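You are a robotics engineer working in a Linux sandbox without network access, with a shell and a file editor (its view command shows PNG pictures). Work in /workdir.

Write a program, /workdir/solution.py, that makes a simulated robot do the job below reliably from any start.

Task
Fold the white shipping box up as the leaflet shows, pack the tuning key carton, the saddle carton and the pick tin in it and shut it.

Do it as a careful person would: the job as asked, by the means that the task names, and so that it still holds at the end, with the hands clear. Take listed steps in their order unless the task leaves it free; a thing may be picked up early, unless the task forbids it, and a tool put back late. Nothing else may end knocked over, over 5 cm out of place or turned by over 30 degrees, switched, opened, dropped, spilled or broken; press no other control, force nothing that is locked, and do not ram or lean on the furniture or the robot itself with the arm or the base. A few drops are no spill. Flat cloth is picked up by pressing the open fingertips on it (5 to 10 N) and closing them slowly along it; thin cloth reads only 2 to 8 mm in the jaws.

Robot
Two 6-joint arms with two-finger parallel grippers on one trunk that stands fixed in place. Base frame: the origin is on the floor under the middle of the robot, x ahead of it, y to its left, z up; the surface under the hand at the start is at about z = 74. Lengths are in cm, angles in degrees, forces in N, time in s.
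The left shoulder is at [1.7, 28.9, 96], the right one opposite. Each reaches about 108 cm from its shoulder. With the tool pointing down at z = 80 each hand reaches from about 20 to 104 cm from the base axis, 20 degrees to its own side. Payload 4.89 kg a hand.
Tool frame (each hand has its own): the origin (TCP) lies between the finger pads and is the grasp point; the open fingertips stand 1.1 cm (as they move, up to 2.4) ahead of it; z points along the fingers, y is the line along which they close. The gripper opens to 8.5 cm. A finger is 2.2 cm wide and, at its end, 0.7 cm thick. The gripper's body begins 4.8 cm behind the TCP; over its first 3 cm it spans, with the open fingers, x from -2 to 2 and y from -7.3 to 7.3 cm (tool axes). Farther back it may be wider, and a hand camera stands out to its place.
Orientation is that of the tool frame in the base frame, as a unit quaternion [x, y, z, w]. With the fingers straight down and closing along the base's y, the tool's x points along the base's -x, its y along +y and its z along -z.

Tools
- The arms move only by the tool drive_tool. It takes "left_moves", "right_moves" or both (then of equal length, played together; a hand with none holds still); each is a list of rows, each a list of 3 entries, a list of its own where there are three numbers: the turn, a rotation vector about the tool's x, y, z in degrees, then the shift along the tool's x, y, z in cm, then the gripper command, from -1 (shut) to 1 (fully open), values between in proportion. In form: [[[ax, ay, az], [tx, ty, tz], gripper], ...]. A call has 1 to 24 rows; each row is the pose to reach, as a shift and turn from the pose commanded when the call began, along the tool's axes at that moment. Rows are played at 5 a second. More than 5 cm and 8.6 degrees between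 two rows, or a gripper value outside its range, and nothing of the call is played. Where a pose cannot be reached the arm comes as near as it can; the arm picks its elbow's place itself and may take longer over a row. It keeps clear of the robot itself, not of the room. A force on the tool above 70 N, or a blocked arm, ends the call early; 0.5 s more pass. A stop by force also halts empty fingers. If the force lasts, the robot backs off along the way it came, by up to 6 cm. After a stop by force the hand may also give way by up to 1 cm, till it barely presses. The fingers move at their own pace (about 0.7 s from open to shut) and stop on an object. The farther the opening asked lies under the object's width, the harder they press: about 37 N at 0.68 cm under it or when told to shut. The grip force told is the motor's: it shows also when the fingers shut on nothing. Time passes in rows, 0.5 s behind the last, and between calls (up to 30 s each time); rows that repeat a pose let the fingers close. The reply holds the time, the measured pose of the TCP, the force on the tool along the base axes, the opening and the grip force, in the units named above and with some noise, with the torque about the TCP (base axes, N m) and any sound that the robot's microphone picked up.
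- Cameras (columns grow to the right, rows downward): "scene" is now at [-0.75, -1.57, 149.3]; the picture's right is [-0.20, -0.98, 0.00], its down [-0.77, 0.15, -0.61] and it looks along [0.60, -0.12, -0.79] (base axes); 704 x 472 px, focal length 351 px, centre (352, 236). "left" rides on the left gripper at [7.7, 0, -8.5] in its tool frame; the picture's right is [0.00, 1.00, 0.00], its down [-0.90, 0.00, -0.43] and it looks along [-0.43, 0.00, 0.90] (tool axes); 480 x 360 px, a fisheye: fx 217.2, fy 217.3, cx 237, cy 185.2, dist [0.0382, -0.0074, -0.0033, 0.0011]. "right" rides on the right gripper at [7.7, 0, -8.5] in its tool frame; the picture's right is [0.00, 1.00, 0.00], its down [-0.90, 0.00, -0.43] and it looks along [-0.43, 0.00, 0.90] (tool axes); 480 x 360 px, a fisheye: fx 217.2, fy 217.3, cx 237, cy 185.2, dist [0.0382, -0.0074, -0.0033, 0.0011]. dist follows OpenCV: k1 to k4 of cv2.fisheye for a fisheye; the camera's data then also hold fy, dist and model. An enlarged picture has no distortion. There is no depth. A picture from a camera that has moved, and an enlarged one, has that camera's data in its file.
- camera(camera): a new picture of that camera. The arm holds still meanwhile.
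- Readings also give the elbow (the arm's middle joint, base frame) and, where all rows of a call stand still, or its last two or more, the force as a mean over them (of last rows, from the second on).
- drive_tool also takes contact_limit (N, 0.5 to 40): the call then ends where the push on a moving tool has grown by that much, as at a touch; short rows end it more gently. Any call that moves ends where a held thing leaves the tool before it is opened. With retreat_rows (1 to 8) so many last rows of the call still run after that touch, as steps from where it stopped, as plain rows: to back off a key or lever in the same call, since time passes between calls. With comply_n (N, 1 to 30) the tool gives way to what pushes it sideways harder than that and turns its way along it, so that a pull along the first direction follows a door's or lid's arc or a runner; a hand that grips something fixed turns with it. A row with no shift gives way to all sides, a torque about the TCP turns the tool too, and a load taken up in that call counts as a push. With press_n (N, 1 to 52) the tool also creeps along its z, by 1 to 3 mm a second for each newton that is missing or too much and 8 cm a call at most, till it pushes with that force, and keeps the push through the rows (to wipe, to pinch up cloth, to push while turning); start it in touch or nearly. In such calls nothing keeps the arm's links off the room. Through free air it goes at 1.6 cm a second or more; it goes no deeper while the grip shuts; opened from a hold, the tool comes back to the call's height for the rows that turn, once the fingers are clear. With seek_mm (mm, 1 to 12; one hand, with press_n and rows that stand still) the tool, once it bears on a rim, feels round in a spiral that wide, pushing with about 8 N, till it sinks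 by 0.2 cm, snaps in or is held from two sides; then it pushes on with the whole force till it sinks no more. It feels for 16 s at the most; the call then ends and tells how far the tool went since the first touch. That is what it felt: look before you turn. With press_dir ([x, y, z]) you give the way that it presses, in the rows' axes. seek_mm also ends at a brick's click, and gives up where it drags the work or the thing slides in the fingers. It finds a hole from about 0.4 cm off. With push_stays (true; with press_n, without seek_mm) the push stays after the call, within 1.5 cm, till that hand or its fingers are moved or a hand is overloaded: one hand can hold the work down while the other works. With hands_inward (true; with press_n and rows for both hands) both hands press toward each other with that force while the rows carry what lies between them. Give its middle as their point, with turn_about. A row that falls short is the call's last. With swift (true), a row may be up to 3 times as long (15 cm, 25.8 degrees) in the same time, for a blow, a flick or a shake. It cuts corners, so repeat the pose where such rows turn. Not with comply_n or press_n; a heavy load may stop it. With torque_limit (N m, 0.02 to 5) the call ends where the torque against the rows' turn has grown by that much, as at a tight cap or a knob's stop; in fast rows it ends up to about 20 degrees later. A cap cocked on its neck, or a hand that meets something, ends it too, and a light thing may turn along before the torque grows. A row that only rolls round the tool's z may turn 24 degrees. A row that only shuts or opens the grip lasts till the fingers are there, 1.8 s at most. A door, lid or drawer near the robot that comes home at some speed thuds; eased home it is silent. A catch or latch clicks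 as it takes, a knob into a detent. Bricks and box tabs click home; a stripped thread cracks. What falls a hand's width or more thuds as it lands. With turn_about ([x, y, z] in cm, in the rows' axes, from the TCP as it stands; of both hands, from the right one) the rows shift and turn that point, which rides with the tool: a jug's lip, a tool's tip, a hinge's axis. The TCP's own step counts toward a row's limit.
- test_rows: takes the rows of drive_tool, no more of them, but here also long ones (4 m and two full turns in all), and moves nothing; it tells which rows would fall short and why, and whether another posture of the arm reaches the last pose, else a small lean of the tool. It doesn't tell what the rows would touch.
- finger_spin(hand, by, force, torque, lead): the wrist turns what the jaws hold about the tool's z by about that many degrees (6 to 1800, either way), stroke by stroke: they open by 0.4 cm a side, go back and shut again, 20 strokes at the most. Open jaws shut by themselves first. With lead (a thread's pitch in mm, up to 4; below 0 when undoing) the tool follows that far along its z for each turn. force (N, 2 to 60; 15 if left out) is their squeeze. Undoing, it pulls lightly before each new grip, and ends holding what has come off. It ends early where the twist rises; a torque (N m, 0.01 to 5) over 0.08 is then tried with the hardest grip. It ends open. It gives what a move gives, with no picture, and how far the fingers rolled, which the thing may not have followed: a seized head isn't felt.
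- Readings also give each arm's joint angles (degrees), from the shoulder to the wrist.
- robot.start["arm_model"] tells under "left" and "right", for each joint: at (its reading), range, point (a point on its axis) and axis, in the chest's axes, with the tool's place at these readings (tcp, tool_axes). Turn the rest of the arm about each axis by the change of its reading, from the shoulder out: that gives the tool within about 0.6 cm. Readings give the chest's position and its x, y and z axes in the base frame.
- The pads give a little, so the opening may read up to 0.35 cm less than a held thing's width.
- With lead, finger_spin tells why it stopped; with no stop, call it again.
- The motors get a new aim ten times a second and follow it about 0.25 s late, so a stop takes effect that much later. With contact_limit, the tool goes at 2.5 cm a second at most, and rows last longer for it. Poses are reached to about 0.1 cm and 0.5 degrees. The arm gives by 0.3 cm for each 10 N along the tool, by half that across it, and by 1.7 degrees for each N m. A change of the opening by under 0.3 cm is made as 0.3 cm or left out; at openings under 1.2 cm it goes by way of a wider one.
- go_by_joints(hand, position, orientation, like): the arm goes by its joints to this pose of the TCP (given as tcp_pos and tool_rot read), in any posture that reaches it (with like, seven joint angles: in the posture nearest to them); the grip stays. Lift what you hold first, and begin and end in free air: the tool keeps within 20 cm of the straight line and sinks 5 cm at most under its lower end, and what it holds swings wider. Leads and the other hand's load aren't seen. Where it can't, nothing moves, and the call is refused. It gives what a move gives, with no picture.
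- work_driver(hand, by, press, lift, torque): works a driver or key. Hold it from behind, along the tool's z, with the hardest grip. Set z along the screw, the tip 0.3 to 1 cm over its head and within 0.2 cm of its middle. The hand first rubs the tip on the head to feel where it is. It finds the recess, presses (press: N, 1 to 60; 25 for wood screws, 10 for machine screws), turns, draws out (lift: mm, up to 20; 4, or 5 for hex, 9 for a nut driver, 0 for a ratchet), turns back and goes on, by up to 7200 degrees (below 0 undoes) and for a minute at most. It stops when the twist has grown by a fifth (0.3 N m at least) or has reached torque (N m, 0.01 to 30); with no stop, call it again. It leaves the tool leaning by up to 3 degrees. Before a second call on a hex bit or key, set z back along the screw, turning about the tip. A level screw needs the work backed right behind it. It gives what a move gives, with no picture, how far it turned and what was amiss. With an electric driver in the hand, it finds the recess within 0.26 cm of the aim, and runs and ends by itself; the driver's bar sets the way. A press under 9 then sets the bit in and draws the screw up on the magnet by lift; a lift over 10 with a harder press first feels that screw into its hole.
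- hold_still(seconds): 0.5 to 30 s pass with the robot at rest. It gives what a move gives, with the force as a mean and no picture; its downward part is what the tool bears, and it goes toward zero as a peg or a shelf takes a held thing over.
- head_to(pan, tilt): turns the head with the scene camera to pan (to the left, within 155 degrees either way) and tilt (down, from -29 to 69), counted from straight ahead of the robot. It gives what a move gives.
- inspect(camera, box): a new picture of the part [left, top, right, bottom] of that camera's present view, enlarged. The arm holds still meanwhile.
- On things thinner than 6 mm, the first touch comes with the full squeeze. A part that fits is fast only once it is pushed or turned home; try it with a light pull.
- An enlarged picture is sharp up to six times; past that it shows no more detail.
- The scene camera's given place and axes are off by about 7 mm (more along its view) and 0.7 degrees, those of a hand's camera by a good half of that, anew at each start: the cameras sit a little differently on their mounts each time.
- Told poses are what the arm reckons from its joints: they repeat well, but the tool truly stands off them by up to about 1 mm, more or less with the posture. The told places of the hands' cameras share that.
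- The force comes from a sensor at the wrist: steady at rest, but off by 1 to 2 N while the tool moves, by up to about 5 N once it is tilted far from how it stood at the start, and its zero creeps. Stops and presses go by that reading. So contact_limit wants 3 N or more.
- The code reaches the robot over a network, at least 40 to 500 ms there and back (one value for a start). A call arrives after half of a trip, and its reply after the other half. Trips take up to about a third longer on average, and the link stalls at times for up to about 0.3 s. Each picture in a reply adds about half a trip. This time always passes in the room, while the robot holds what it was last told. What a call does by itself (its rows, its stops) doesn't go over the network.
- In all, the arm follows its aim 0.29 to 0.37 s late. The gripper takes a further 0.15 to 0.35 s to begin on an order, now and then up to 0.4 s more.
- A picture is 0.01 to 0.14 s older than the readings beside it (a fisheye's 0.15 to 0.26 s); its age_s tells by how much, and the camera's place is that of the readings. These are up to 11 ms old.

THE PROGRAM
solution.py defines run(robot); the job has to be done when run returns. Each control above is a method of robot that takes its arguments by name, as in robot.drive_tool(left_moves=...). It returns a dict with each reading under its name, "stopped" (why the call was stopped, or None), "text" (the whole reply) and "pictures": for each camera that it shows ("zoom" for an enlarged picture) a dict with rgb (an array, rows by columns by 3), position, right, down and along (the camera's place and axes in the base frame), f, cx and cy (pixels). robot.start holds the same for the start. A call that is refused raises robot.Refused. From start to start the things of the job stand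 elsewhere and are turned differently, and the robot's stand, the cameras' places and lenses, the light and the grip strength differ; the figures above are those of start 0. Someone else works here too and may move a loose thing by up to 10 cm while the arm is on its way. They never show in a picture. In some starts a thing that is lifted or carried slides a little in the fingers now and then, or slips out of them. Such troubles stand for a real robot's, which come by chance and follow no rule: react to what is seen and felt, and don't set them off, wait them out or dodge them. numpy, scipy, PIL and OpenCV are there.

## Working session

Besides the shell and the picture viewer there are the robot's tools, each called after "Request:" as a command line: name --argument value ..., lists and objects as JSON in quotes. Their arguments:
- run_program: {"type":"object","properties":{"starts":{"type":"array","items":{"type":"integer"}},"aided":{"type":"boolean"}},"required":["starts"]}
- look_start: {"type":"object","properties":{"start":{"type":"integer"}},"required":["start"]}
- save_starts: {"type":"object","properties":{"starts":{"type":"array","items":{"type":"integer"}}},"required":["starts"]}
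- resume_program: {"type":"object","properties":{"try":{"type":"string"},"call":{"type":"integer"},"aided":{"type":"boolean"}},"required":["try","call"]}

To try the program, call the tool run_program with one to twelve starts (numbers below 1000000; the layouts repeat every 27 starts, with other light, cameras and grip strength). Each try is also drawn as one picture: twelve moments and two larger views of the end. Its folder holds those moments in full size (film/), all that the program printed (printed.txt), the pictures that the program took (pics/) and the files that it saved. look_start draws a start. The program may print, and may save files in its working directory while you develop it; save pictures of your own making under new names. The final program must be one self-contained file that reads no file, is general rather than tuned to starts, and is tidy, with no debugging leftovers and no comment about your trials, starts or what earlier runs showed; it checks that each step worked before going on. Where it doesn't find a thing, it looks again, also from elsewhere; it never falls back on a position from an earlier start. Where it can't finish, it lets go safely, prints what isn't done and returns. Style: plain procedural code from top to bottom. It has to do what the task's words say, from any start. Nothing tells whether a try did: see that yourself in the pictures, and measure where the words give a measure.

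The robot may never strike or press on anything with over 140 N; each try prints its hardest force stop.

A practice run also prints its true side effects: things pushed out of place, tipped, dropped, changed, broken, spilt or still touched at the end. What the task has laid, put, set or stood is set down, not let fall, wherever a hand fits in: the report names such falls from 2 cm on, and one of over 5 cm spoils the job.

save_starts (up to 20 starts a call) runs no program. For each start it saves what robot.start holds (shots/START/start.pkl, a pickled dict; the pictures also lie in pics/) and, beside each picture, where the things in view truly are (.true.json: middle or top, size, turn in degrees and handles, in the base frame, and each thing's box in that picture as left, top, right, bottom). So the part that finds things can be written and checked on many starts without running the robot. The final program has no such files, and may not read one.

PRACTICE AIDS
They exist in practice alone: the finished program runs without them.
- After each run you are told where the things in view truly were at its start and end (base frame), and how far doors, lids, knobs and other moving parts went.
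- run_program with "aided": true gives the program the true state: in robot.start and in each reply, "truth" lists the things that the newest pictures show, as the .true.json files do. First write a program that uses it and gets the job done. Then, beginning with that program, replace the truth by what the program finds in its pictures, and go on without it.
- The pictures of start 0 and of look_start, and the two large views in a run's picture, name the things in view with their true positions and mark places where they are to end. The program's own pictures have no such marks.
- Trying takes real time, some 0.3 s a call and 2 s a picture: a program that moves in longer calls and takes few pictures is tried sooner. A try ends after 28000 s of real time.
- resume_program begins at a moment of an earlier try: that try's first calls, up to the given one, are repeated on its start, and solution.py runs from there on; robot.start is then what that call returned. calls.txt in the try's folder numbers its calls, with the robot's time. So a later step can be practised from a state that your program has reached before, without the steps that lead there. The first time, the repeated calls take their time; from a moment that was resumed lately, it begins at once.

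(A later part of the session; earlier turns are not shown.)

```bash
cd /workdir; cat dev/p3_vision.py
```

```text
# ---------------------------------------------------------------- seeing the card

def outline(*lines, z=CARD, spacing=0.5):
    """Samples of card edges, given for u > 0 and mirrored.

    Each sample is three points: on the edge, 1 mm along it and 1 mm outside.
    """
    samples = []
    for line in lines:
        for start, end in zip(line, line[1:]):
            start, end = vec(*start, z), vec(*end, z)
            length = np.linalg.norm(end - start)
            along = (end - start) / length
            for s in np.linspace(0.35, length - 0.35, max(1, int(length / spacing))):
                point = start + s * along
                samples.append([point, point + 0.1 * along, point + 0.1 * np.cross(along, UP)])
    return np.concatenate([samples, np.multiply(samples, (-1, 1, 1))])


FRONT = outline([(0, -18.7), (2.7, -18.7)], [(2.7, -19), (6.3, -19)],
                [(6.3, -18.7), (7.65, -18.7), (7.85, -13.6)])
SIDES = outline([(8.45, -13.33), (12.3, -13.33), (13.28, -11.2), (13.28, -7.3)],
                [(13.45, -7.3), (13.45, 7.3)],
                [(13.28, 7.3), (13.28, 11.2), (12.3, 13.33), (8.45, 13.33)])
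WINGS = outline([(8.7, 13.8), (9.4, 14.2), (10.15, 15), (11, 16.2), (12.2, 18.55),
                 (12.2, 24.9), (7.7, 26.6)])
FLAP = outline([(7.2, 27.25), (6.1, 31.72), (0, 31.72)])
LID = np.concatenate([WINGS, FLAP])
ENDS = np.concatenate([FRONT, LID])
BLANK = np.concatenate([ENDS, SIDES])
FLOOR = outline([(8.15, -7.65), (8.15, 7.65)])


def corrected(picture, fix):
    """The picture with its camera shifted by fix[:3] and turned by fix[3:], in its own axes."""
    axes = np.column_stack([picture["right"], picture["down"], picture["along"]])
    right, down, along = (axes @ Rotation.from_rotvec(fix[3:], degrees=True).as_matrix()).T
    return dict(picture, position=picture["position"] + axes @ fix[:3],
                right=right, down=down, along=along)


def take(camera):
    picture = S["robot"].camera(camera=camera)["pictures"][camera]
    picture = dict(picture, camera=camera, rgb=picture["rgb"].astype(np.float32) + 1)
    return corrected(picture, S["fix"][camera])


def project(picture, points):
    """Pixel (column, row) of base-frame points."""
    ray = points - picture["position"]
    x, y, z = ray @ picture["right"], ray @ picture["down"], ray @ picture["along"]
    if picture.get("model") == "fisheye":
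        radius = np.hypot(x, y) + 1e-9
        angle = np.minimum(np.arctan2(radius, z), 1.5)
        scale = angle * np.polyval([*picture["dist"][::-1], 1], angle ** 2) / radius
    else:
        scale = 1 / np.maximum(z, 0.1)
    return np.stack([picture["cx"] - 0.5 + picture["f"] * scale * x,
                     picture["cy"] - 0.5 + picture.get("fy", picture["f"]) * scale * y], -1)


def channel(picture, index, pixels):
    return map_coordinates(picture["rgb"][..., index], [pixels[..., 1], pixels[..., 0]],
                           order=1, cval=1.0)


def card_on_wood(picture, inner, outer):
    """0..1: how clearly the inner pixels show white card and the outer ones wood."""
    red_in, blue_in, red_out, blue_out = (channel(picture, i, pixels)
                                          for pixels in (inner, outer) for i in (0, 2))
    brighter = np.log(blue_in / blue_out) / 0.5
    warmer = np.log(red_out / blue_out * blue_in / red_in) / 0.4
    plausible = (blue_out > 15) & (red_in > 0.85 * blue_in) & (red_in < 1.5 * blue_in)
    return np.clip(np.minimum(brighter, warmer), 0, 1) * plausible


def edge_score(picture, edges, gap):
    """How well outlines, one per candidate, match the picture to within gap."""
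    point, outward = edges[..., 0, :], 10 * gap * (edges[..., 2, :] - edges[..., 0, :])
    return card_on_wood(picture, project(picture, point - outward),
                        project(picture, point + outward)).sum(-1)


def find_edges(picture, pixels, span):
    """Look up to span cm to either side of projected edge samples for the real edge.

    Gives which were found, where, and the picture normals in cm per pixel.
    """
    point, along, outward = pixels[:, 0], pixels[:, 1] - pixels[:, 0], pixels[:, 2] - pixels[:, 0]
    normal = along[:, ::-1] * (1, -1) / (np.linalg.norm(along, axis=1, keepdims=True) + 1e-9)
    scale = 10 * (normal * outward).sum(1)
    normal, scale = normal * np.sign(scale)[:, None], np.abs(scale) + 1e-9
    steps = np.arange(-27, 27.1, 0.5)
    line = point[:, None] + steps[:, None] * normal[:, None]
    blue = channel(picture, 2, line)
    usable = card_on_wood(picture, line[:, :-10], line[:, 10:]) > 0.6
    usable &= np.abs(steps[5:-5]) <= np.maximum(span * scale, 1.5)[:, None]
    best = ((blue[:, 4:-6] - blue[:, 6:-4]) * usable).argmax(1)
    rows = np.arange(len(best))
    window = blue[rows[:, None], best[:, None] + np.arange(11)]
    level = (window - window[:, -1:]) / (window[:, :1] - window[:, -1:] + 1e-6)
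    offset = steps[best] + 0.5 * (np.clip(level, 0, 1).sum(1) - 0.5)
    found = usable[rows, best] & (scale > 1.5)
    return found, (point + offset[:, None] * normal)[found], (normal / scale[:, None])[found]


def fit_edges(model, guess, pictures, spans, pull=0.002):
    """Refine the parameters of model(parameters, picture), which gives projected edges.

    pull draws each parameter toward its guess. Gives the parameters and the
    Jacobian of the edge samples that match them.
    """
    best = guess = np.asarray(guess, float)
    pull = pull * np.ones(len(guess))
    for span in spans:
        seen = [find_edges(picture, model(best, picture), span) for picture in pictures]

        def misses(values):
            return np.concatenate([((model(values, picture)[found, 0] - pixels) * normals).sum(1)
                                   for picture, (found, pixels, normals) in zip(pictures, seen)])

        for _ in range(4):
            miss = misses(best)
            jacobian = np.column_stack([misses(best + nudge) - miss for nudge in 0.01 * np.eye(len(best))]) / 0.01
            weighted = jacobian.T / (1 + (6 * miss / span) ** 2)
            best = best - np.linalg.solve(weighted @ jacobian + np.diag(pull),
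                                          weighted @ miss + pull * (best - guess))
    return best, jacobian[np.abs(miss) < 0.12]


def search_box(edges, pictures, centre, radius, turn):
    """The place near centre at which the outline edges(picture) matches best."""
    for step, turn_step in ((2, 6), (0.6, 1.5)):
        offsets = np.arange(-radius, radius + 0.01, step)
        places = centre + place_grid(offsets, offsets, np.arange(-turn, turn + 0.01, turn_step))
        score = np.zeros(len(places))
        for picture in pictures:
            samples = edges(picture)
            samples = samples[::max(1, len(samples) // 40)]
            score += np.concatenate([edge_score(picture, placed(samples, part), 0.3 + 0.6 * step)
                                     for part in np.array_split(places, 20)])
        centre, radius, turn = places[score.argmax()], 1.5 * step, 1.5 * turn_step
    return centre


def fit_box(edges, pictures, guess):
    """The place of the box and how many edge samples pin down its least certain direction."""
    def model(place, picture):
        return project(picture, placed(edges(picture), place))

    place, jacobian = fit_edges(model, guess, pictures, (1.5, 0.6, 0.3))
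    jacobian = jacobian * (1, 1, 12)
    return place, np.linalg.eigvalsh(jacobian.T @ jacobian)[0]


def lying(edges):
    """The outline of parts that lie flat, which is the same from every viewpoint."""
    return lambda picture: edges


def tray(picture, front=True):
    """The outline of the folded walls: the foot of those seen from outside, the top of those seen from inside."""
    sides = outline([(8.1, -7.3), (8.1, 7.3)], z=5.45), outline([(8.25, -7.3), (8.25, 7.3)], z=0.15)
    fronts = outline([(0, -7.7), (7.8, -7.7)], z=5.6), outline([(0, -7.6), (7.8, -7.6)], z=0.15)
    samples = []
    for (top, foot), grazing in ((sides, 5), (fronts, 0))[:1 + front]:
        outside = 10 * ((in_box(picture["position"]) - top[:, 0]) * (top[:, 2] - top[:, 0])).sum(1)
        samples += [top[outside < -grazing], foot[outside > 1]]
    return np.concatenate(samples)


def track(edges, *cameras):
    """Update the place of the box from new pictures and give how far it had moved."""
    wait(0.5)
    for cameras in (cameras, HANDS + ("scene",)):
        pictures = [take(camera) for camera in cameras]
        place, support = fit_box(edges, pictures, S["box"])
        other, other_support = fit_box(edges, pictures, search_box(edges, pictures, S["box"], 12, 30))
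        if other_support > 1.5 * support:
            place, support = other, other_support
        if support > 8:
            moved, S["box"] = apart(place, S["box"]), place
            return moved
    raise Trouble("the box is not to be seen")


def approach(hand, point, rotation, width, edges, *cameras):
    """Go to a pose over the box, again if the box turns out to have moved meanwhile."""
    for _ in range(4):
        go(hand, at(point, rotation, width))
        if track(edges, hand, *cameras) < 1.5:
            return
    raise Trouble("the box does not stay in its place")


def find_blank():
    """Search the whole table for the flat blank, turning the head if it is not in view."""
    for pan, tilt in ((-10, 50), (-30, 55), (15, 55)):
        S["reply"] = S["robot"].head_to(pan=pan, tilt=tilt)
        pictures = [take("scene")]
        rough = search_box(lying(BLANK), pictures, vec(60, -15, 180), 34, 180)
        S["box"] = fit_box(lying(BLANK), pictures, rough)[0]
        if edge_score(pictures[0], placed(BLANK, S["box"]), 1) > 0.72 * len(BLANK):
            return
    raise Trouble("the flat box is not to be seen")


def calibrate_cameras():
    """Learn how each camera really sits from several views of the blank."""
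    cameras = HANDS + ("scene",)
    for _ in range(3):
        S["fix"] = {camera: np.zeros(6) for camera in cameras}
        find_blank()
        pictures = [take("scene")]
        for hand, side in zip(HANDS, (1, -1)):
            middle = np.clip(placed(5 * V, S["box"]), (50, -15 + 8 * side, 0), (58, -5 + 5 * side, TABLE))
            for x, y, z, yaw in ((0, 14, 24, 0), (-4, -12, 24, 0), (0, -4, 20, -75), (0, 4, 20, 75)):
                go(hand, (middle + (x, side * y, z), pointing_down(side * yaw), 8.5))
                wait(0.5)
                pictures.append(take(hand))
            park(hand)
        pictures.append(take("scene"))

        def model(values, picture):
            fix = values[3:].reshape(3, 6)[cameras.index(picture["camera"])]
            return project(corrected(picture, fix), placed(BLANK, values[:3]))

        first, last = (fit_box(lying(BLANK), [pictures[i]], S["box"])[0] for i in (0, -1))
        start = fit_box(lying(BLANK), pictures[1:-1], search_box(lying(BLANK), pictures[1:-1], last, 4, 6))[0]
        values, matched = fit_edges(model, np.r_[start, np.zeros(18)], pictures[1:], (2.5, 1.2, 0.6, 0.3),
                                    np.repeat([0.001, 0.1], [3, 18]))
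        if apart(first, last) < 0.6 and len(matched) > 2 * len(BLANK):
            S["box"], S["fix"] = values[:3], dict(zip(cameras, values[3:].reshape(3, 6)))
            return
    raise Trouble("the cameras do not agree on where the box is")
```

```bash
cd /workdir; cat dev/p4_plan.py
```

```text
# ---------------------------------------------------------------- room on the table

MAP_CORNER, MAP_CELL, MAP_SHAPE = vec(5, -100), 0.5, (220, 320)
RIM = BLANK[::4, 0]

# Spots on the blank's edge that a finger can push: u, v and the heading of the push.
PUSHES = vec(*[(side * u, v, 90 + side * (heading - 90)) for side in (1, -1) for u, v, heading in (
    (0, -18.7, 90), (4.5, -19, 90), (7.75, -16.8, 180), (10.4, -13.33, 90), (13.28, -9.3, 180),
    (13.45, -3, 180), (13.45, 2, 180), (13.45, 5.8, 180), (13.28, 9.3, 180), (12.2, 21.7, 180),
    (10, 25.73, 249), (6.6, 29.7, 194), (4, 31.72, 270), (0, 31.72, 270))])
BALANCE_V, GYRATION = 5.8, 15.5


def map_cells(points):
    return np.round((points[..., :2] - MAP_CORNER) / MAP_CELL).astype(np.int32)


def map_table(*outlines):
    """Note how far each spot is from anything but bare wood or the box, from large things and from the table's edge."""
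    picture = take("scene")
    xy = MAP_CORNER + MAP_CELL * np.moveaxis(np.indices(MAP_SHAPE), 0, -1)
    pixels = project(picture, np.dstack([xy, np.full(MAP_SHAPE, TABLE)]))
    red, green, blue = (np.log(channel(picture, i, pixels)) for i in range(3))
    colour = np.dstack([(red - blue) / 0.2, (red - green) / 0.12, red / 0.45])
    box = np.zeros(MAP_SHAPE, np.uint8)
    for edges in outlines:
        cv2.fillConvexPoly(box, cv2.convexHull(map_cells(placed(edges[:, 0], S["box"]))[:, ::-1]), 1)
    from_box = distance_transform_edt(1 - box) * MAP_CELL
    ring = colour[(from_box > 2) & (from_box < 8)]
    wood = np.median(ring[ring[:, 0] > np.median(ring[:, 0]) - 0.5], axis=0)
    covered = ((np.abs(colour - wood).max(-1) > 1) & (from_box > 1.6)).astype(np.uint8)
    _, labels = cv2.connectedComponents(cv2.morphologyEx(1 - covered, cv2.MORPH_OPEN, np.ones((7, 7), np.uint8)))
    bare = labels == np.median(labels[box > 0])
    table = np.zeros(MAP_SHAPE, np.uint8)
    cv2.fillConvexPoly(table, cv2.convexHull(np.argwhere(bare & (from_box > 4))[:, ::-1]), 1)
    near_edge = (np.cumsum(table, axis=0) < 8) & table.any(axis=0)
    large = cv2.morphologyEx(table.max(axis=0) * covered, cv2.MORPH_OPEN, np.ones((20, 20), np.uint8))
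    S["clear"] = distance_transform_edt(bare | near_edge) * MAP_CELL
    S["from large things"] = distance_transform_edt(1 - large) * MAP_CELL
    S["on table"] = distance_transform_edt(table) * MAP_CELL
    S["left edge"] = xy[table > 0, 1].max()


def room(kind, points):
    cells = np.clip(map_cells(points), 0, np.subtract(MAP_SHAPE, 1))
    return S[kind][cells[..., 0], cells[..., 1]]


def work_margin(places):
    """How much room and reach is to spare for folding with the box at these places."""
    fingers = vec((16.5, 1.5, 0), (16.5, -1.5, 0), (-16.5, 0, 0), (-20, 2, 0), (-20, -2, 0),
                  (2, -22, 0), (-2, -22, 0), (2, -25, 0), (-2, -25, 0), (2, 30, 0), (-2, 30, 0))
    x, y, yaw = np.moveaxis(places, -1, 0)
    return np.min([room("clear", placed(np.concatenate([RIM, fingers]), places)).min(-1) - 1,
                   room("on table", placed(fingers, places)).min(-1) - 2,
                   spare_reach("left", placed(vec(-11, -13, 0), places)),
                   x - np.interp(y, [-27, -10], [54, 46]), 63 - x, y + 28, -y,
                   (16 - np.abs(wrapped(yaw - 166))) / 2], axis=0)


def best_work_place():
    places = place_grid(np.arange(46, 63.0), np.arange(-27, 0.0), np.arange(152, 181.0, 2))
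    return places[np.argmax(np.minimum(work_margin(places), 3) - 0.03 * apart(places, S["box"]))]


def pushed(places, push):
    """Where the blank comes to lie when a spot on its edge is pushed on by 1 cm, and where that spot is then."""
    u, v, heading = np.moveaxis(push, -1, 0)
    spin = (u * sin(heading) - (v - BALANCE_V) * cos(heading)) / GYRATION ** 2
    step = 1 / np.hypot(cos(heading) - spin * (v - BALANCE_V), sin(heading) + spin * u)
    x, y, yaw = np.moveaxis(places, -1, 0)
    turn = np.degrees(step * spin)
    origin = x + 1j * y + step * (np.exp(1j * np.radians(heading)) + spin * BALANCE_V) \
        * np.exp(1j * np.radians(yaw + turn / 2))
    spot = origin + (u + 1j * v) * np.exp(1j * np.radians(yaw + turn))
    return np.stack([origin.real, origin.imag, yaw + turn], -1), np.stack([spot.real, spot.imag], -1)


def plan_push(goal):
    """The first of the pushes that best bring the blank to goal: its spot and its length."""
    starts, costs, firsts = S["box"][None], np.zeros(1), None
    best_total, best = np.inf, None
    for _ in range(6):
        places, cost, ends = starts[:, None], costs[:, None] + 1.0, []
        for length in range(1, 25):
            places, finger = pushed(places, PUSHES)
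            span = np.min([np.linalg.norm(finger - SHOULDER[hand], axis=-1) for hand in HANDS], axis=0)
            unsafe = (span < 34) | (span > 86) | (room("on table", finger) < 3) | (room("clear", finger) < 4)
            crowding = np.maximum(2.5 - room("clear", placed(RIM, places)).min(-1), 0)
            overhang = np.maximum(10 - room("on table", placed(BALANCE_V * V, places)), 0)
            cost = cost + 0.02 + 0.4 * crowding ** 2 + overhang + 100 * unsafe
            first = np.column_stack([PUSHES, [length] * len(PUSHES)]) if firsts is None else firsts[:, None]
            ends.append(np.dstack([places, cost, np.broadcast_to(first, (*cost.shape, 4))]))
        ends = np.reshape(ends, (-1, 8))
        total = ends[:, 3] + 1.5 * apart(ends[:, :3], goal)
        ends, lowest = ends[np.argsort(total)[:5000]], total.min()
        if lowest < best_total:
            best_total, best = lowest, ends[0, 4:]
        _, distinct = np.unique(np.round(ends[:, :3] / (3, 3, 8)), axis=0, return_index=True)
        ends = ends[np.sort(distinct)[:80]]
        starts, costs, firsts = ends[:, :3], ends[:, 3], ends[:, 4:]
    return best[:3], int(best[3])


def pad_by_edge(hand, edge, outward, camera):
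    """Set one pad on the table beside a flat card edge.

    Gives a function for poses with that pad so far outward from the edge and
    up from the table, or None if the pad came down on something else.
    """
    rotation = lean(outward, 5, camera)
    finger, table = np.sign(rotation[:, 1] @ outward), 0

    def beside(out, up):
        return at(edge + out * outward + (table + up) * UP, rotation, 5, finger)

    go(hand, beside(0.7, 8))
    go(hand, beside(0.7, 3), step=2)
    if go(hand, beside(0.7, 0.45), step=1, contact_limit=6):
        go(hand, beside(0.7, -0.5), step=0.12, contact_limit=3)
    height = tip_now(hand, finger)[2] - 0.02
    if height > 0.25:
        go(hand, beside(0.7, 8), step=2)
        return None
    table = height
    return beside


def push_blank(push, length):
    """Push a spot on the blank's edge with the pad of the hand that reaches it best."""
    places, spots = [S["box"]], []
    for _ in range(length):
        place, spot = pushed(places[-1], push)
        places.append(place)
        spots.append(spot)
    hand, other = sorted(HANDS, key=lambda name: np.abs(np.linalg.norm(np.subtract(spots, SHOULDER[name]), axis=1)
                                                        - 55).max())
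    if np.linalg.norm(S[other][0] - PARKED[other]) > 2:
        park(other)
    edge, outward = vec(*push[:2], 0), -vec(cos(push[2]), sin(push[2]), 0)
    camera = np.cross(outward, UP) * (1 if sin(push[2] + places[length // 2][2]) > 0 else -1)
    go(hand, at(edge - 3 * outward + 16 * UP, lean(outward, 0, camera), 5))
    if track(lying(BLANK), hand, "scene") > 1.5:
        return
    beside = pad_by_edge(hand, edge, outward, camera)
    if beside:
        poses = [beside(0.7, 0.08)]
        for _ in range(length):
            S["box"] = pushed(S["box"], push)[0]
            poses.append(beside(-0.1, 0.08))
        go(hand, *poses, step=0.6)
        go(hand, beside(0.7, 0.3), beside(0.7, 3), step=1)
    rise(hand, 12)
    go(hand, (vec(*placed(BALANCE_V * V, S["box"])[:2], TABLE + 24), pointing_down(0), 8.5))
    track(lying(BLANK), hand, "scene")


def move_blank():
    """Push the blank over the table until both hands have room and reach to fold it."""
    for _ in range(16):
        goal = best_work_place()
        if work_margin(S["box"]) > min(1, work_margin(goal) - 0.8):
            break
        push_blank(*plan_push(goal))
    if work_margin(S["box"]) < -1.5:
        raise Trouble("there is no room to fold the box")
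```

```bash
cd /workdir; cat dev/p5_fold.py
```

```text
# ---------------------------------------------------------------- folding the tray

def persist(what, step, *arguments):
    """Repeat a step until its own check passes."""
    for _ in range(3):
        if step(*arguments):
            return
    raise Trouble(f"{what} did not work")


def hold_floor(hand, u, v, rotation, width, force):
    """Press the floor of the box down with the fingertips, and leave the hand pressing."""
    z = CARD + tip_reach(rotation, -UP)
    for _ in range(3):
        go(hand, at((u, v, z + 2), rotation, width), step=2)
        go(hand, at((u, v, z + 0.25), rotation, width), step=2)
        press(hand, force, push_stays=True)
        if track(lying(ENDS), "left", "right") < 1.5 and abs(tip_now(hand)[2] - z) < 0.5:
            return
        lift_off(hand, 9)
        go(hand, at((u, v, 9), rotation, width))
    raise Trouble("the fingertips do not come down on the floor of the box")


def meet_edge(hand, edge, outward, camera, force):
    """Press one pad against a flat card edge. Gives a function for poses from where it met the edge, or None."""
    beside = pad_by_edge(hand, edge, outward, camera)
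    if beside is None:
        return None
    go(hand, beside(0.1, 0))
    press(hand, force, -outward, rows=7)
    met = (in_box(measured(hand)[0]) - in_box(beside(0, 0)[0])) @ outward
    return lambda out, up: beside(met + out, up)


def push_point(hinge, outward, length, rotation, angle, overlap):
    """Where shut fingertips stand to hold a panel, hinged on the table, at an angle from beneath."""
    finger = rotation[:, 2]
    slope = np.degrees(np.arctan2(-finger[2], -finger @ outward))
    along, across = outward * cos(angle) + UP * sin(angle), UP * cos(angle) - outward * sin(angle)
    if angle < slope:
        back = UP * cos(slope) - outward * sin(slope)
        point = hinge + length * along - CARD / 2 * across + overlap * finger - back * tip_reach(rotation, back)
    else:
        point = hinge + (length - overlap) * along - across * (CARD / 2 + tip_reach(rotation, across))
    return vec(*point[:2], max(point[2], tip_reach(rotation, -UP) + 0.08))


def fold_side(sign):
    """Prise a side wall off the table and fold it far over, so that it springs back to upright."""
    outward, hinge = sign * U, vec(sign * 8.15, 0, CARD / 2)
    beside = meet_edge("right", 13.45 * outward, outward, V, 9)
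    if beside is None:
        return False
    go("right", *[beside((5.1 - 0.004 * a) * cos(a) - 5.25, (5.1 - 0.004 * a) * sin(a))
                  for a in range(0, 43, 2)])
    go("right", beside(-0.7, 2.8), beside(-0.1, 2), beside(1, 2), step=0.5)

    def pushing(angle):
        rotation = lean(outward, np.interp(angle, [60, 130], [18, 30]), V)
        return at(push_point(hinge, outward, 5.3, rotation, angle, 1.4), rotation)

    rotation = lean(outward, 18, V)
    start = push_point(hinge, outward, 5.3, rotation, 15, 1.6)
    go("right", shifted("right", box_axes() @ (outward + 2 * UP)),
       at(start + 1.5 * outward + 4 * UP, rotation, 2), at(start + 1.5 * outward + UP, rotation), step=2)
    track(lying(ENDS), "left")
    go("right", at(start + 0.8 * outward, rotation),
       *[pushing(a) for a in np.linspace(15, 160, 20)], *[pushing(160)] * 3)
    wait(8)
    spring = reading("right", "contact_force")
    go("right", *[pushing(a) for a in np.linspace(160, 70, 8)], step=2)
    rise("right", 16)
    track(lying(ENDS), "left", "right")
    S["note"] = np.linalg.norm(spring - reading("right", "contact_force"))
    return S["note"] > 1.2


def hold_blank(rotation):
    """Hold the blank down where there is room to fold it."""
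    move_blank()
    move({"left": [at((-2, -3, 13), rotation)], "right": [at((12, 16, 14), lean(V, 0, V), 5)]})
    approach("left", (-2, 0, 9), rotation, 0, lying(BLANK))
    hold_floor("left", -2, 0, rotation, 0, 35)
    if work_margin(S["box"]) > -2:
        return True
    lift_off("left", 15)
    return False


def fold_sides():
    holding = lean(-V, 37, V)
    persist("holding the flat box down", hold_blank, holding)
    for sign in (1, -1):
        if sign < 0:
            hold_floor("left", 2, 0, holding, 0, 35)
        go("right", at((13 * sign, 12, 14), lean(V, 0, V), 5))
        persist("folding a side wall", fold_side, sign)
        go("right", at((14 * sign, 16, 14), lean(V, 0, V), 5))
        go("right", at((-12, 16, 14), lean(V, 0, V), 5))
        lift_off("left", 3)


def fold_ear(hand, u_sign, v_sign):
    """Sweep an ear round its upright crease, well past square."""
    straight, inward = v_sign * V, -u_sign * U
    hinge, rotation = vec(u_sign * 8.15, v_sign * 7.3, 0.8), lean(v_sign * V, 15, U)

    def pushing(angle, up=0):
        along = straight * cos(angle) + inward * sin(angle)
        across = inward * cos(angle) - straight * sin(angle)
        return at(hinge + 4.2 * along - across * (CARD / 2 + tip_reach(rotation, across)) + up * UP, rotation)

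    go(hand, pushing(-50, 7))
    go(hand, pushing(-50), step=2)
    go(hand, *[pushing(a) for a in np.linspace(-35, 145, 21)], *[pushing(145)] * 3)
    wait(3)
    spring = reading(hand, "contact_force")
    go(hand, *[pushing(a) for a in np.linspace(145, 40, 8)], pushing(40, 7), step=2)
    wait(0.5)
    S["note"] = np.linalg.norm(spring - reading(hand, "contact_force"))
    return S["note"] > 0.3


def fold_ears():
    go("right", at((-12, 14, 12), lean(V, 15, U)))
    hold_floor("left", 0, -4, lean(-V, 37, V), 1.5, 25)
    for u_sign in (-1, 1):
        persist("folding a back ear", fold_ear, "right", u_sign, 1)
    go("right", at((0, 24, 20), lean(V, 0, U)))
    lift_off("left", 9)
    go("left", at((0, -24, 20), lean(-V, 0, U), 1.5))
    go("left", at((-10, -14, 12), lean(-V, 15, U)))
    approach("right", (0, 3, 10), lean(V, 30, V), 1.5, lying(ENDS), "left")
    hold_floor("right", 0, 3, lean(V, 30, V), 1.5, 25)
    for u_sign in (-1, 1):
        persist("folding a front ear", fold_ear, "left", u_sign, -1)
        track(lying(ENDS), "left")


def fold_front():
    """Raise the front wall, roll the inner wall over the ears and pinch its tabs into the slots."""
    go("left", at((0, -17, 14), lean(-V, 5, U), 5))
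    track(lying(ENDS), "left")
    beside = meet_edge("left", -18.75 * V, -V, U, 5)
    if beside is None:
        return False

    def lifting(angle, slack=0):
        return beside((5.5 + slack) * cos(angle) - 5.55, (5.5 + slack) * sin(angle))

    go("left", *[lifting(a) for a in np.linspace(0, 50, 18)], *[lifting(50)] * 5)
    go("left", lifting(40, 0.1), lifting(30, 0.4), lifting(25, 1.5), step=0.5)
    go("left", shifted("left", box_axes() @ (5 * UP - V)), step=2)
    track(walls_and_lid, "left", "scene")

    def inner_pad(out, up, tilt, width):
        rotation = lean(-V, tilt, U)
        return at((0, -7.65 - out, up), rotation, width, np.sign(rotation[:, 1] @ V))

    def rolling(angle):
        radius = np.interp(angle, [0, 90, 150], [3.6, 3.5, 4.4])
        tilt = np.interp(angle, [0, 60, 90, 150], [30, 25, 22, 0])
        along, across = vec(-sin(angle), cos(angle)), vec(-cos(angle), -sin(angle))
        finger, back = vec(sin(tilt), cos(tilt)), vec(-cos(tilt), sin(tilt))
        corner = max((0 * back, 0.3 * back, 0.72 * back + 0.6 * finger), key=lambda point: point @ across)
        out, up = (vec(-0.66 * sin(angle / 2), 5.47 + 0.66 * cos(angle / 2))
                   + radius * along - CARD / 2 * across - corner)
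        return inner_pad(out, up, tilt, 4.6 if angle < 85 else (0.25 - out) / cos(tilt))

    go("left", inner_pad(13, 6, 35, 0), inner_pad(13, 0.4, 35, 0), step=2)
    go("left", inner_pad(11, 0.4, 35, 0), inner_pad(10, 0.9, 35, 0),
       *[inner_pad(9.3 * cos(a), 9.3 * sin(a), 35, 0) for a in range(15, 50, 5)], step=0.5)
    go("left", *[inner_pad(9.2 * cos(a), 9.2 * sin(a), 33, np.interp(a, [50, 85], [0, 4.6]))
                 for a in range(50, 91, 5)], *[rolling(a) for a in range(30, 61, 6)])
    go("left", *[rolling(a) for a in np.linspace(60, 155, 23)])
    go("left", *[inner_pad(0.2 - width, 1.3, 0, width) for width in (2.4, 2, 1.6, 1.2, 0.8, 0.8, 0.8)])
    go("left", *[inner_pad(-0.33, 1.3, 0, 0)] * 4)
    for lift in (0.6, 0.8, 1.0):
        if reading("left", "width") > 1.2:
            go("left", *[inner_pad(-0.33, 1.3 + share * lift, 0, 0) for share in (0.33, 0.67, 1, 1, 0.5, 0, 0)])
    thickness = reading("left", "width")
    go("left", *[inner_pad(-1.6, 1.5, 0, 2.6)] * 3, inner_pad(-1.6, 8, 0, 2.6), step=2)
    if thickness > 1.2:
        raise Trouble("the tabs do not go into their slots")
    return thickness > 0.7


def click_tabs():
    """Press the top of the front wall down until it is square and its tabs are home."""
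    rotation = lean(-V, 0, U)
    go("left", *[at((0, -7.3, 7.5), rotation)] * 3)
    go("left", at((0, -7.3, 6), rotation), step=0.5)
    press("left", 8, rows=5)
    press("left", 20, rows=6)
    height = tip_now("left")[2]
    lift_off("left", 4)
    return 5.3 < height < 5.8


def walls_and_lid(picture):
    return np.concatenate([tray(picture, front=False), LID])


def tray_and_lid(picture):
    return np.concatenate([tray(picture), LID])


# ---------------------------------------------------------------- folding the lid

def rising(angle):
    """The direction toward the lid, raised by an angle about the creases that run along u."""
    return vec(0, cos(angle), sin(angle))


def lid_hinge(wall):
    return vec(0, 7.65, CARD / 2) + 5.3 * rising(wall)


def flap_hinge(wall, lid):
    return lid_hinge(wall) + 14.3 * rising(wall + lid)


def on_flap(wall, lid, slope, width, out=0.0):
    """The pose that pinches the flap, which points at slope from the table."""
    return at(flap_hinge(wall, lid) + (1.4 + out) * rising(slope), lean(V, 90 - slope, U), width)


def card_pinched(hand):
    return 0.15 < reading(hand, "width") < 0.6


def grip_front_wall():
    rotation = lean(-V, 0, U)
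    approach("left", (0, -7.32, 10), rotation, 3, tray_and_lid, "right")
    go("left", at((0, -7.32, 2.5), rotation, 3), step=1, contact_limit=5)
    go("left", *[at((0, -7.32, 2.5), rotation, 0.6)] * 4)
    if 0.8 < reading("left", "width") < 1.3:
        return True
    go("left", *[shifted("left", 0, 3)] * 3, shifted("left", 8 * UP, 3), step=2)
    return False


def slide_tray(place):
    """Slide the tray, held by its front wall, to a place on the table."""
    position, rotation, width = S["left"]
    point, rotation = in_box(position), box_axes().T @ rotation
    S["box"] = vec(*place)
    go("left", (placed(point, place), box_axes() @ rotation, width), step=1, turn=3)


def raise_lid():
    """Prise the flap up, pinch it and swing the lid and the back wall up by it."""
    approach("right", (0, 28, 12), lean(V, 5, U), 5, tray_and_lid, "left")
    beside = meet_edge("right", 31.75 * V, V, U, 8)
    if beside is None:
        return False

    def lifting(angle, slack=0):
        radius = 4.35 - 0.015 * min(angle, 20) + slack
        return beside(radius * cos(angle) - 4.45, radius * sin(angle))

    def scooping(angle):
        return beside(4.45 * cos(angle) + 0.15 * sin(angle) - 4.3, 0.12 + 4.45 * (sin(angle) - sin(15)))

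    go("right", *[lifting(a) for a in np.linspace(0, 40, 18)], *[lifting(40)] * 5)
    go("right", lifting(32, 0.3), lifting(25, 0.7), lifting(20, 1.8), step=0.5)
    go("right", beside(1.1, 0.12), beside(0.3, 0.12), *[scooping(a) for a in np.linspace(15, 88, 18)], step=0.5)
    go("right", beside(-4, 1.6), *[on_flap(0, 0, 90, 0)] * 5, step=0.5)
    if not card_pinched("right"):
        go("right", *[on_flap(0, 0, 90, 5)] * 3, on_flap(0, 0, 90, 5, 8), step=2)
        return False
    go("right", *[on_flap(a, min(a, 10), np.interp(a, [0, 90], [90, 82]), 0) for a in np.linspace(0, 90, 20)])
    wait(5)
    go("right", *[on_flap(a, 5, np.interp(a, [50, 90], [52, 82]), 0) for a in np.linspace(90, 50, 10)],
       *[on_flap(50, 5, 52, 0)] * 8)
    held = card_pinched("right")
    go("right", *[on_flap(50, 5, 52, 6)] * 3, on_flap(50, 5, 52, 6, 6), step=2)
    S["wall"] = 43.0
    if not held:
        raise Trouble("the flap slipped while the lid was raised")
    return True


def lid_work_place():
    """A place for the tray, with a clear way to it, where the right hand reaches both wings."""
    places = place_grid(np.arange(53, 57.0), np.arange(-24, -9.0), [185])
    corners = outline([(0, -9), (9, -9), (9, 9)], spacing=1.5)[:, 0]
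    way = np.linspace(S["box"], places, 8)[1:]
    clear = room("clear", placed(corners, way)).min(axis=(0, 2))
    return places[np.argmax(np.minimum(clear, 3) - 0.1 * np.linalg.norm(places[:, :2] - (54, -17), axis=1))]


def fold_wing(sign):
    """Pinch a wing of the raised lid and roll it far over, so that it springs back to square."""
    along, normal = rising(S["wall"]), rising(S["wall"] + 90)
    hinge = lid_hinge(S["wall"]) + sign * 7.7 * U + 10.7 * along

    def holding(angle, width, out=0):
        wing = sign * cos(angle) * U + sin(angle) * normal
        z = -cos(40) * along - sin(40) * wing
        x = sign * (cos(40) * wing - sin(40) * along)
        return at(hinge + 3.2 * wing - out * z, np.column_stack([x, np.cross(z, x), z]), width)

    go("right", holding(0, 6, 7))
    go("right", holding(0, 6), step=2)
    go("right", *[holding(0, 0)] * 5)
    if not card_pinched("right"):
        go("right", *[holding(0, 6)] * 3, holding(0, 6, 7), step=2)
        return False
    go("right", *[holding(a, 0) for a in np.linspace(0, 153, 23)])
    wait(8)
    held = card_pinched("right")
    go("right", *[holding(a, 0) for a in np.linspace(153, 92, 10)])
    go("right", *[holding(92, 2)] * 3, holding(92, 2, 7), step=2)
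    if not held:
        raise Trouble("a wing slipped while it was folded")
    return True


def fold_flap():
    """Fold the flap only just past square: the spring left in it keeps the box shut."""
    rest = S["wall"]

    def holding(angle, width, out=0):
        wall = np.interp(angle, [60, 100], [rest, 32])
        return on_flap(wall, 0, wall + angle, width, 1 + out)

    go("right", holding(0, 6, 6))
    go("right", holding(0, 6), step=2)
    go("right", *[holding(0, 0)] * 5)
    if not card_pinched("right"):
        go("right", *[holding(0, 6)] * 3, holding(0, 6, 6), step=2)
        return False
    go("right", *[holding(a, 0) for a in np.linspace(0, 100, 16)])
    wait(5)
    held = card_pinched("right")
    go("right", *[holding(a, 0) for a in np.linspace(100, 60, 8)], *[holding(60, 0)] * 10)
    go("right", *[holding(60, 2)] * 3, holding(60, 2, 5), step=2)
    if not held:
        raise Trouble("the flap slipped while it was folded")
    return True


def fold_lid():
    lift_off("right", 9)
    go("right", at((0, 22, 14), lean(V, 5, U), 5))
    persist("gripping the front wall", grip_front_wall)
    slide_tray((*placed(-4 * V, S["box"])[:2], S["box"][2]))
    persist("raising the lid", raise_lid)
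    x, y, _ = lid_work_place()
    for sign, yaw in ((1, 192), (-1, 178)):
        slide_tray((x, y, yaw))
        track(tray, "left", "scene")
        persist("folding a wing", fold_wing, sign)
        S["wall"] = 40.0
    persist("folding the flap", fold_flap)
    go("left", *[shifted("left", 0, 3)] * 3, shifted("left", 10 * UP, 3), step=2)
```

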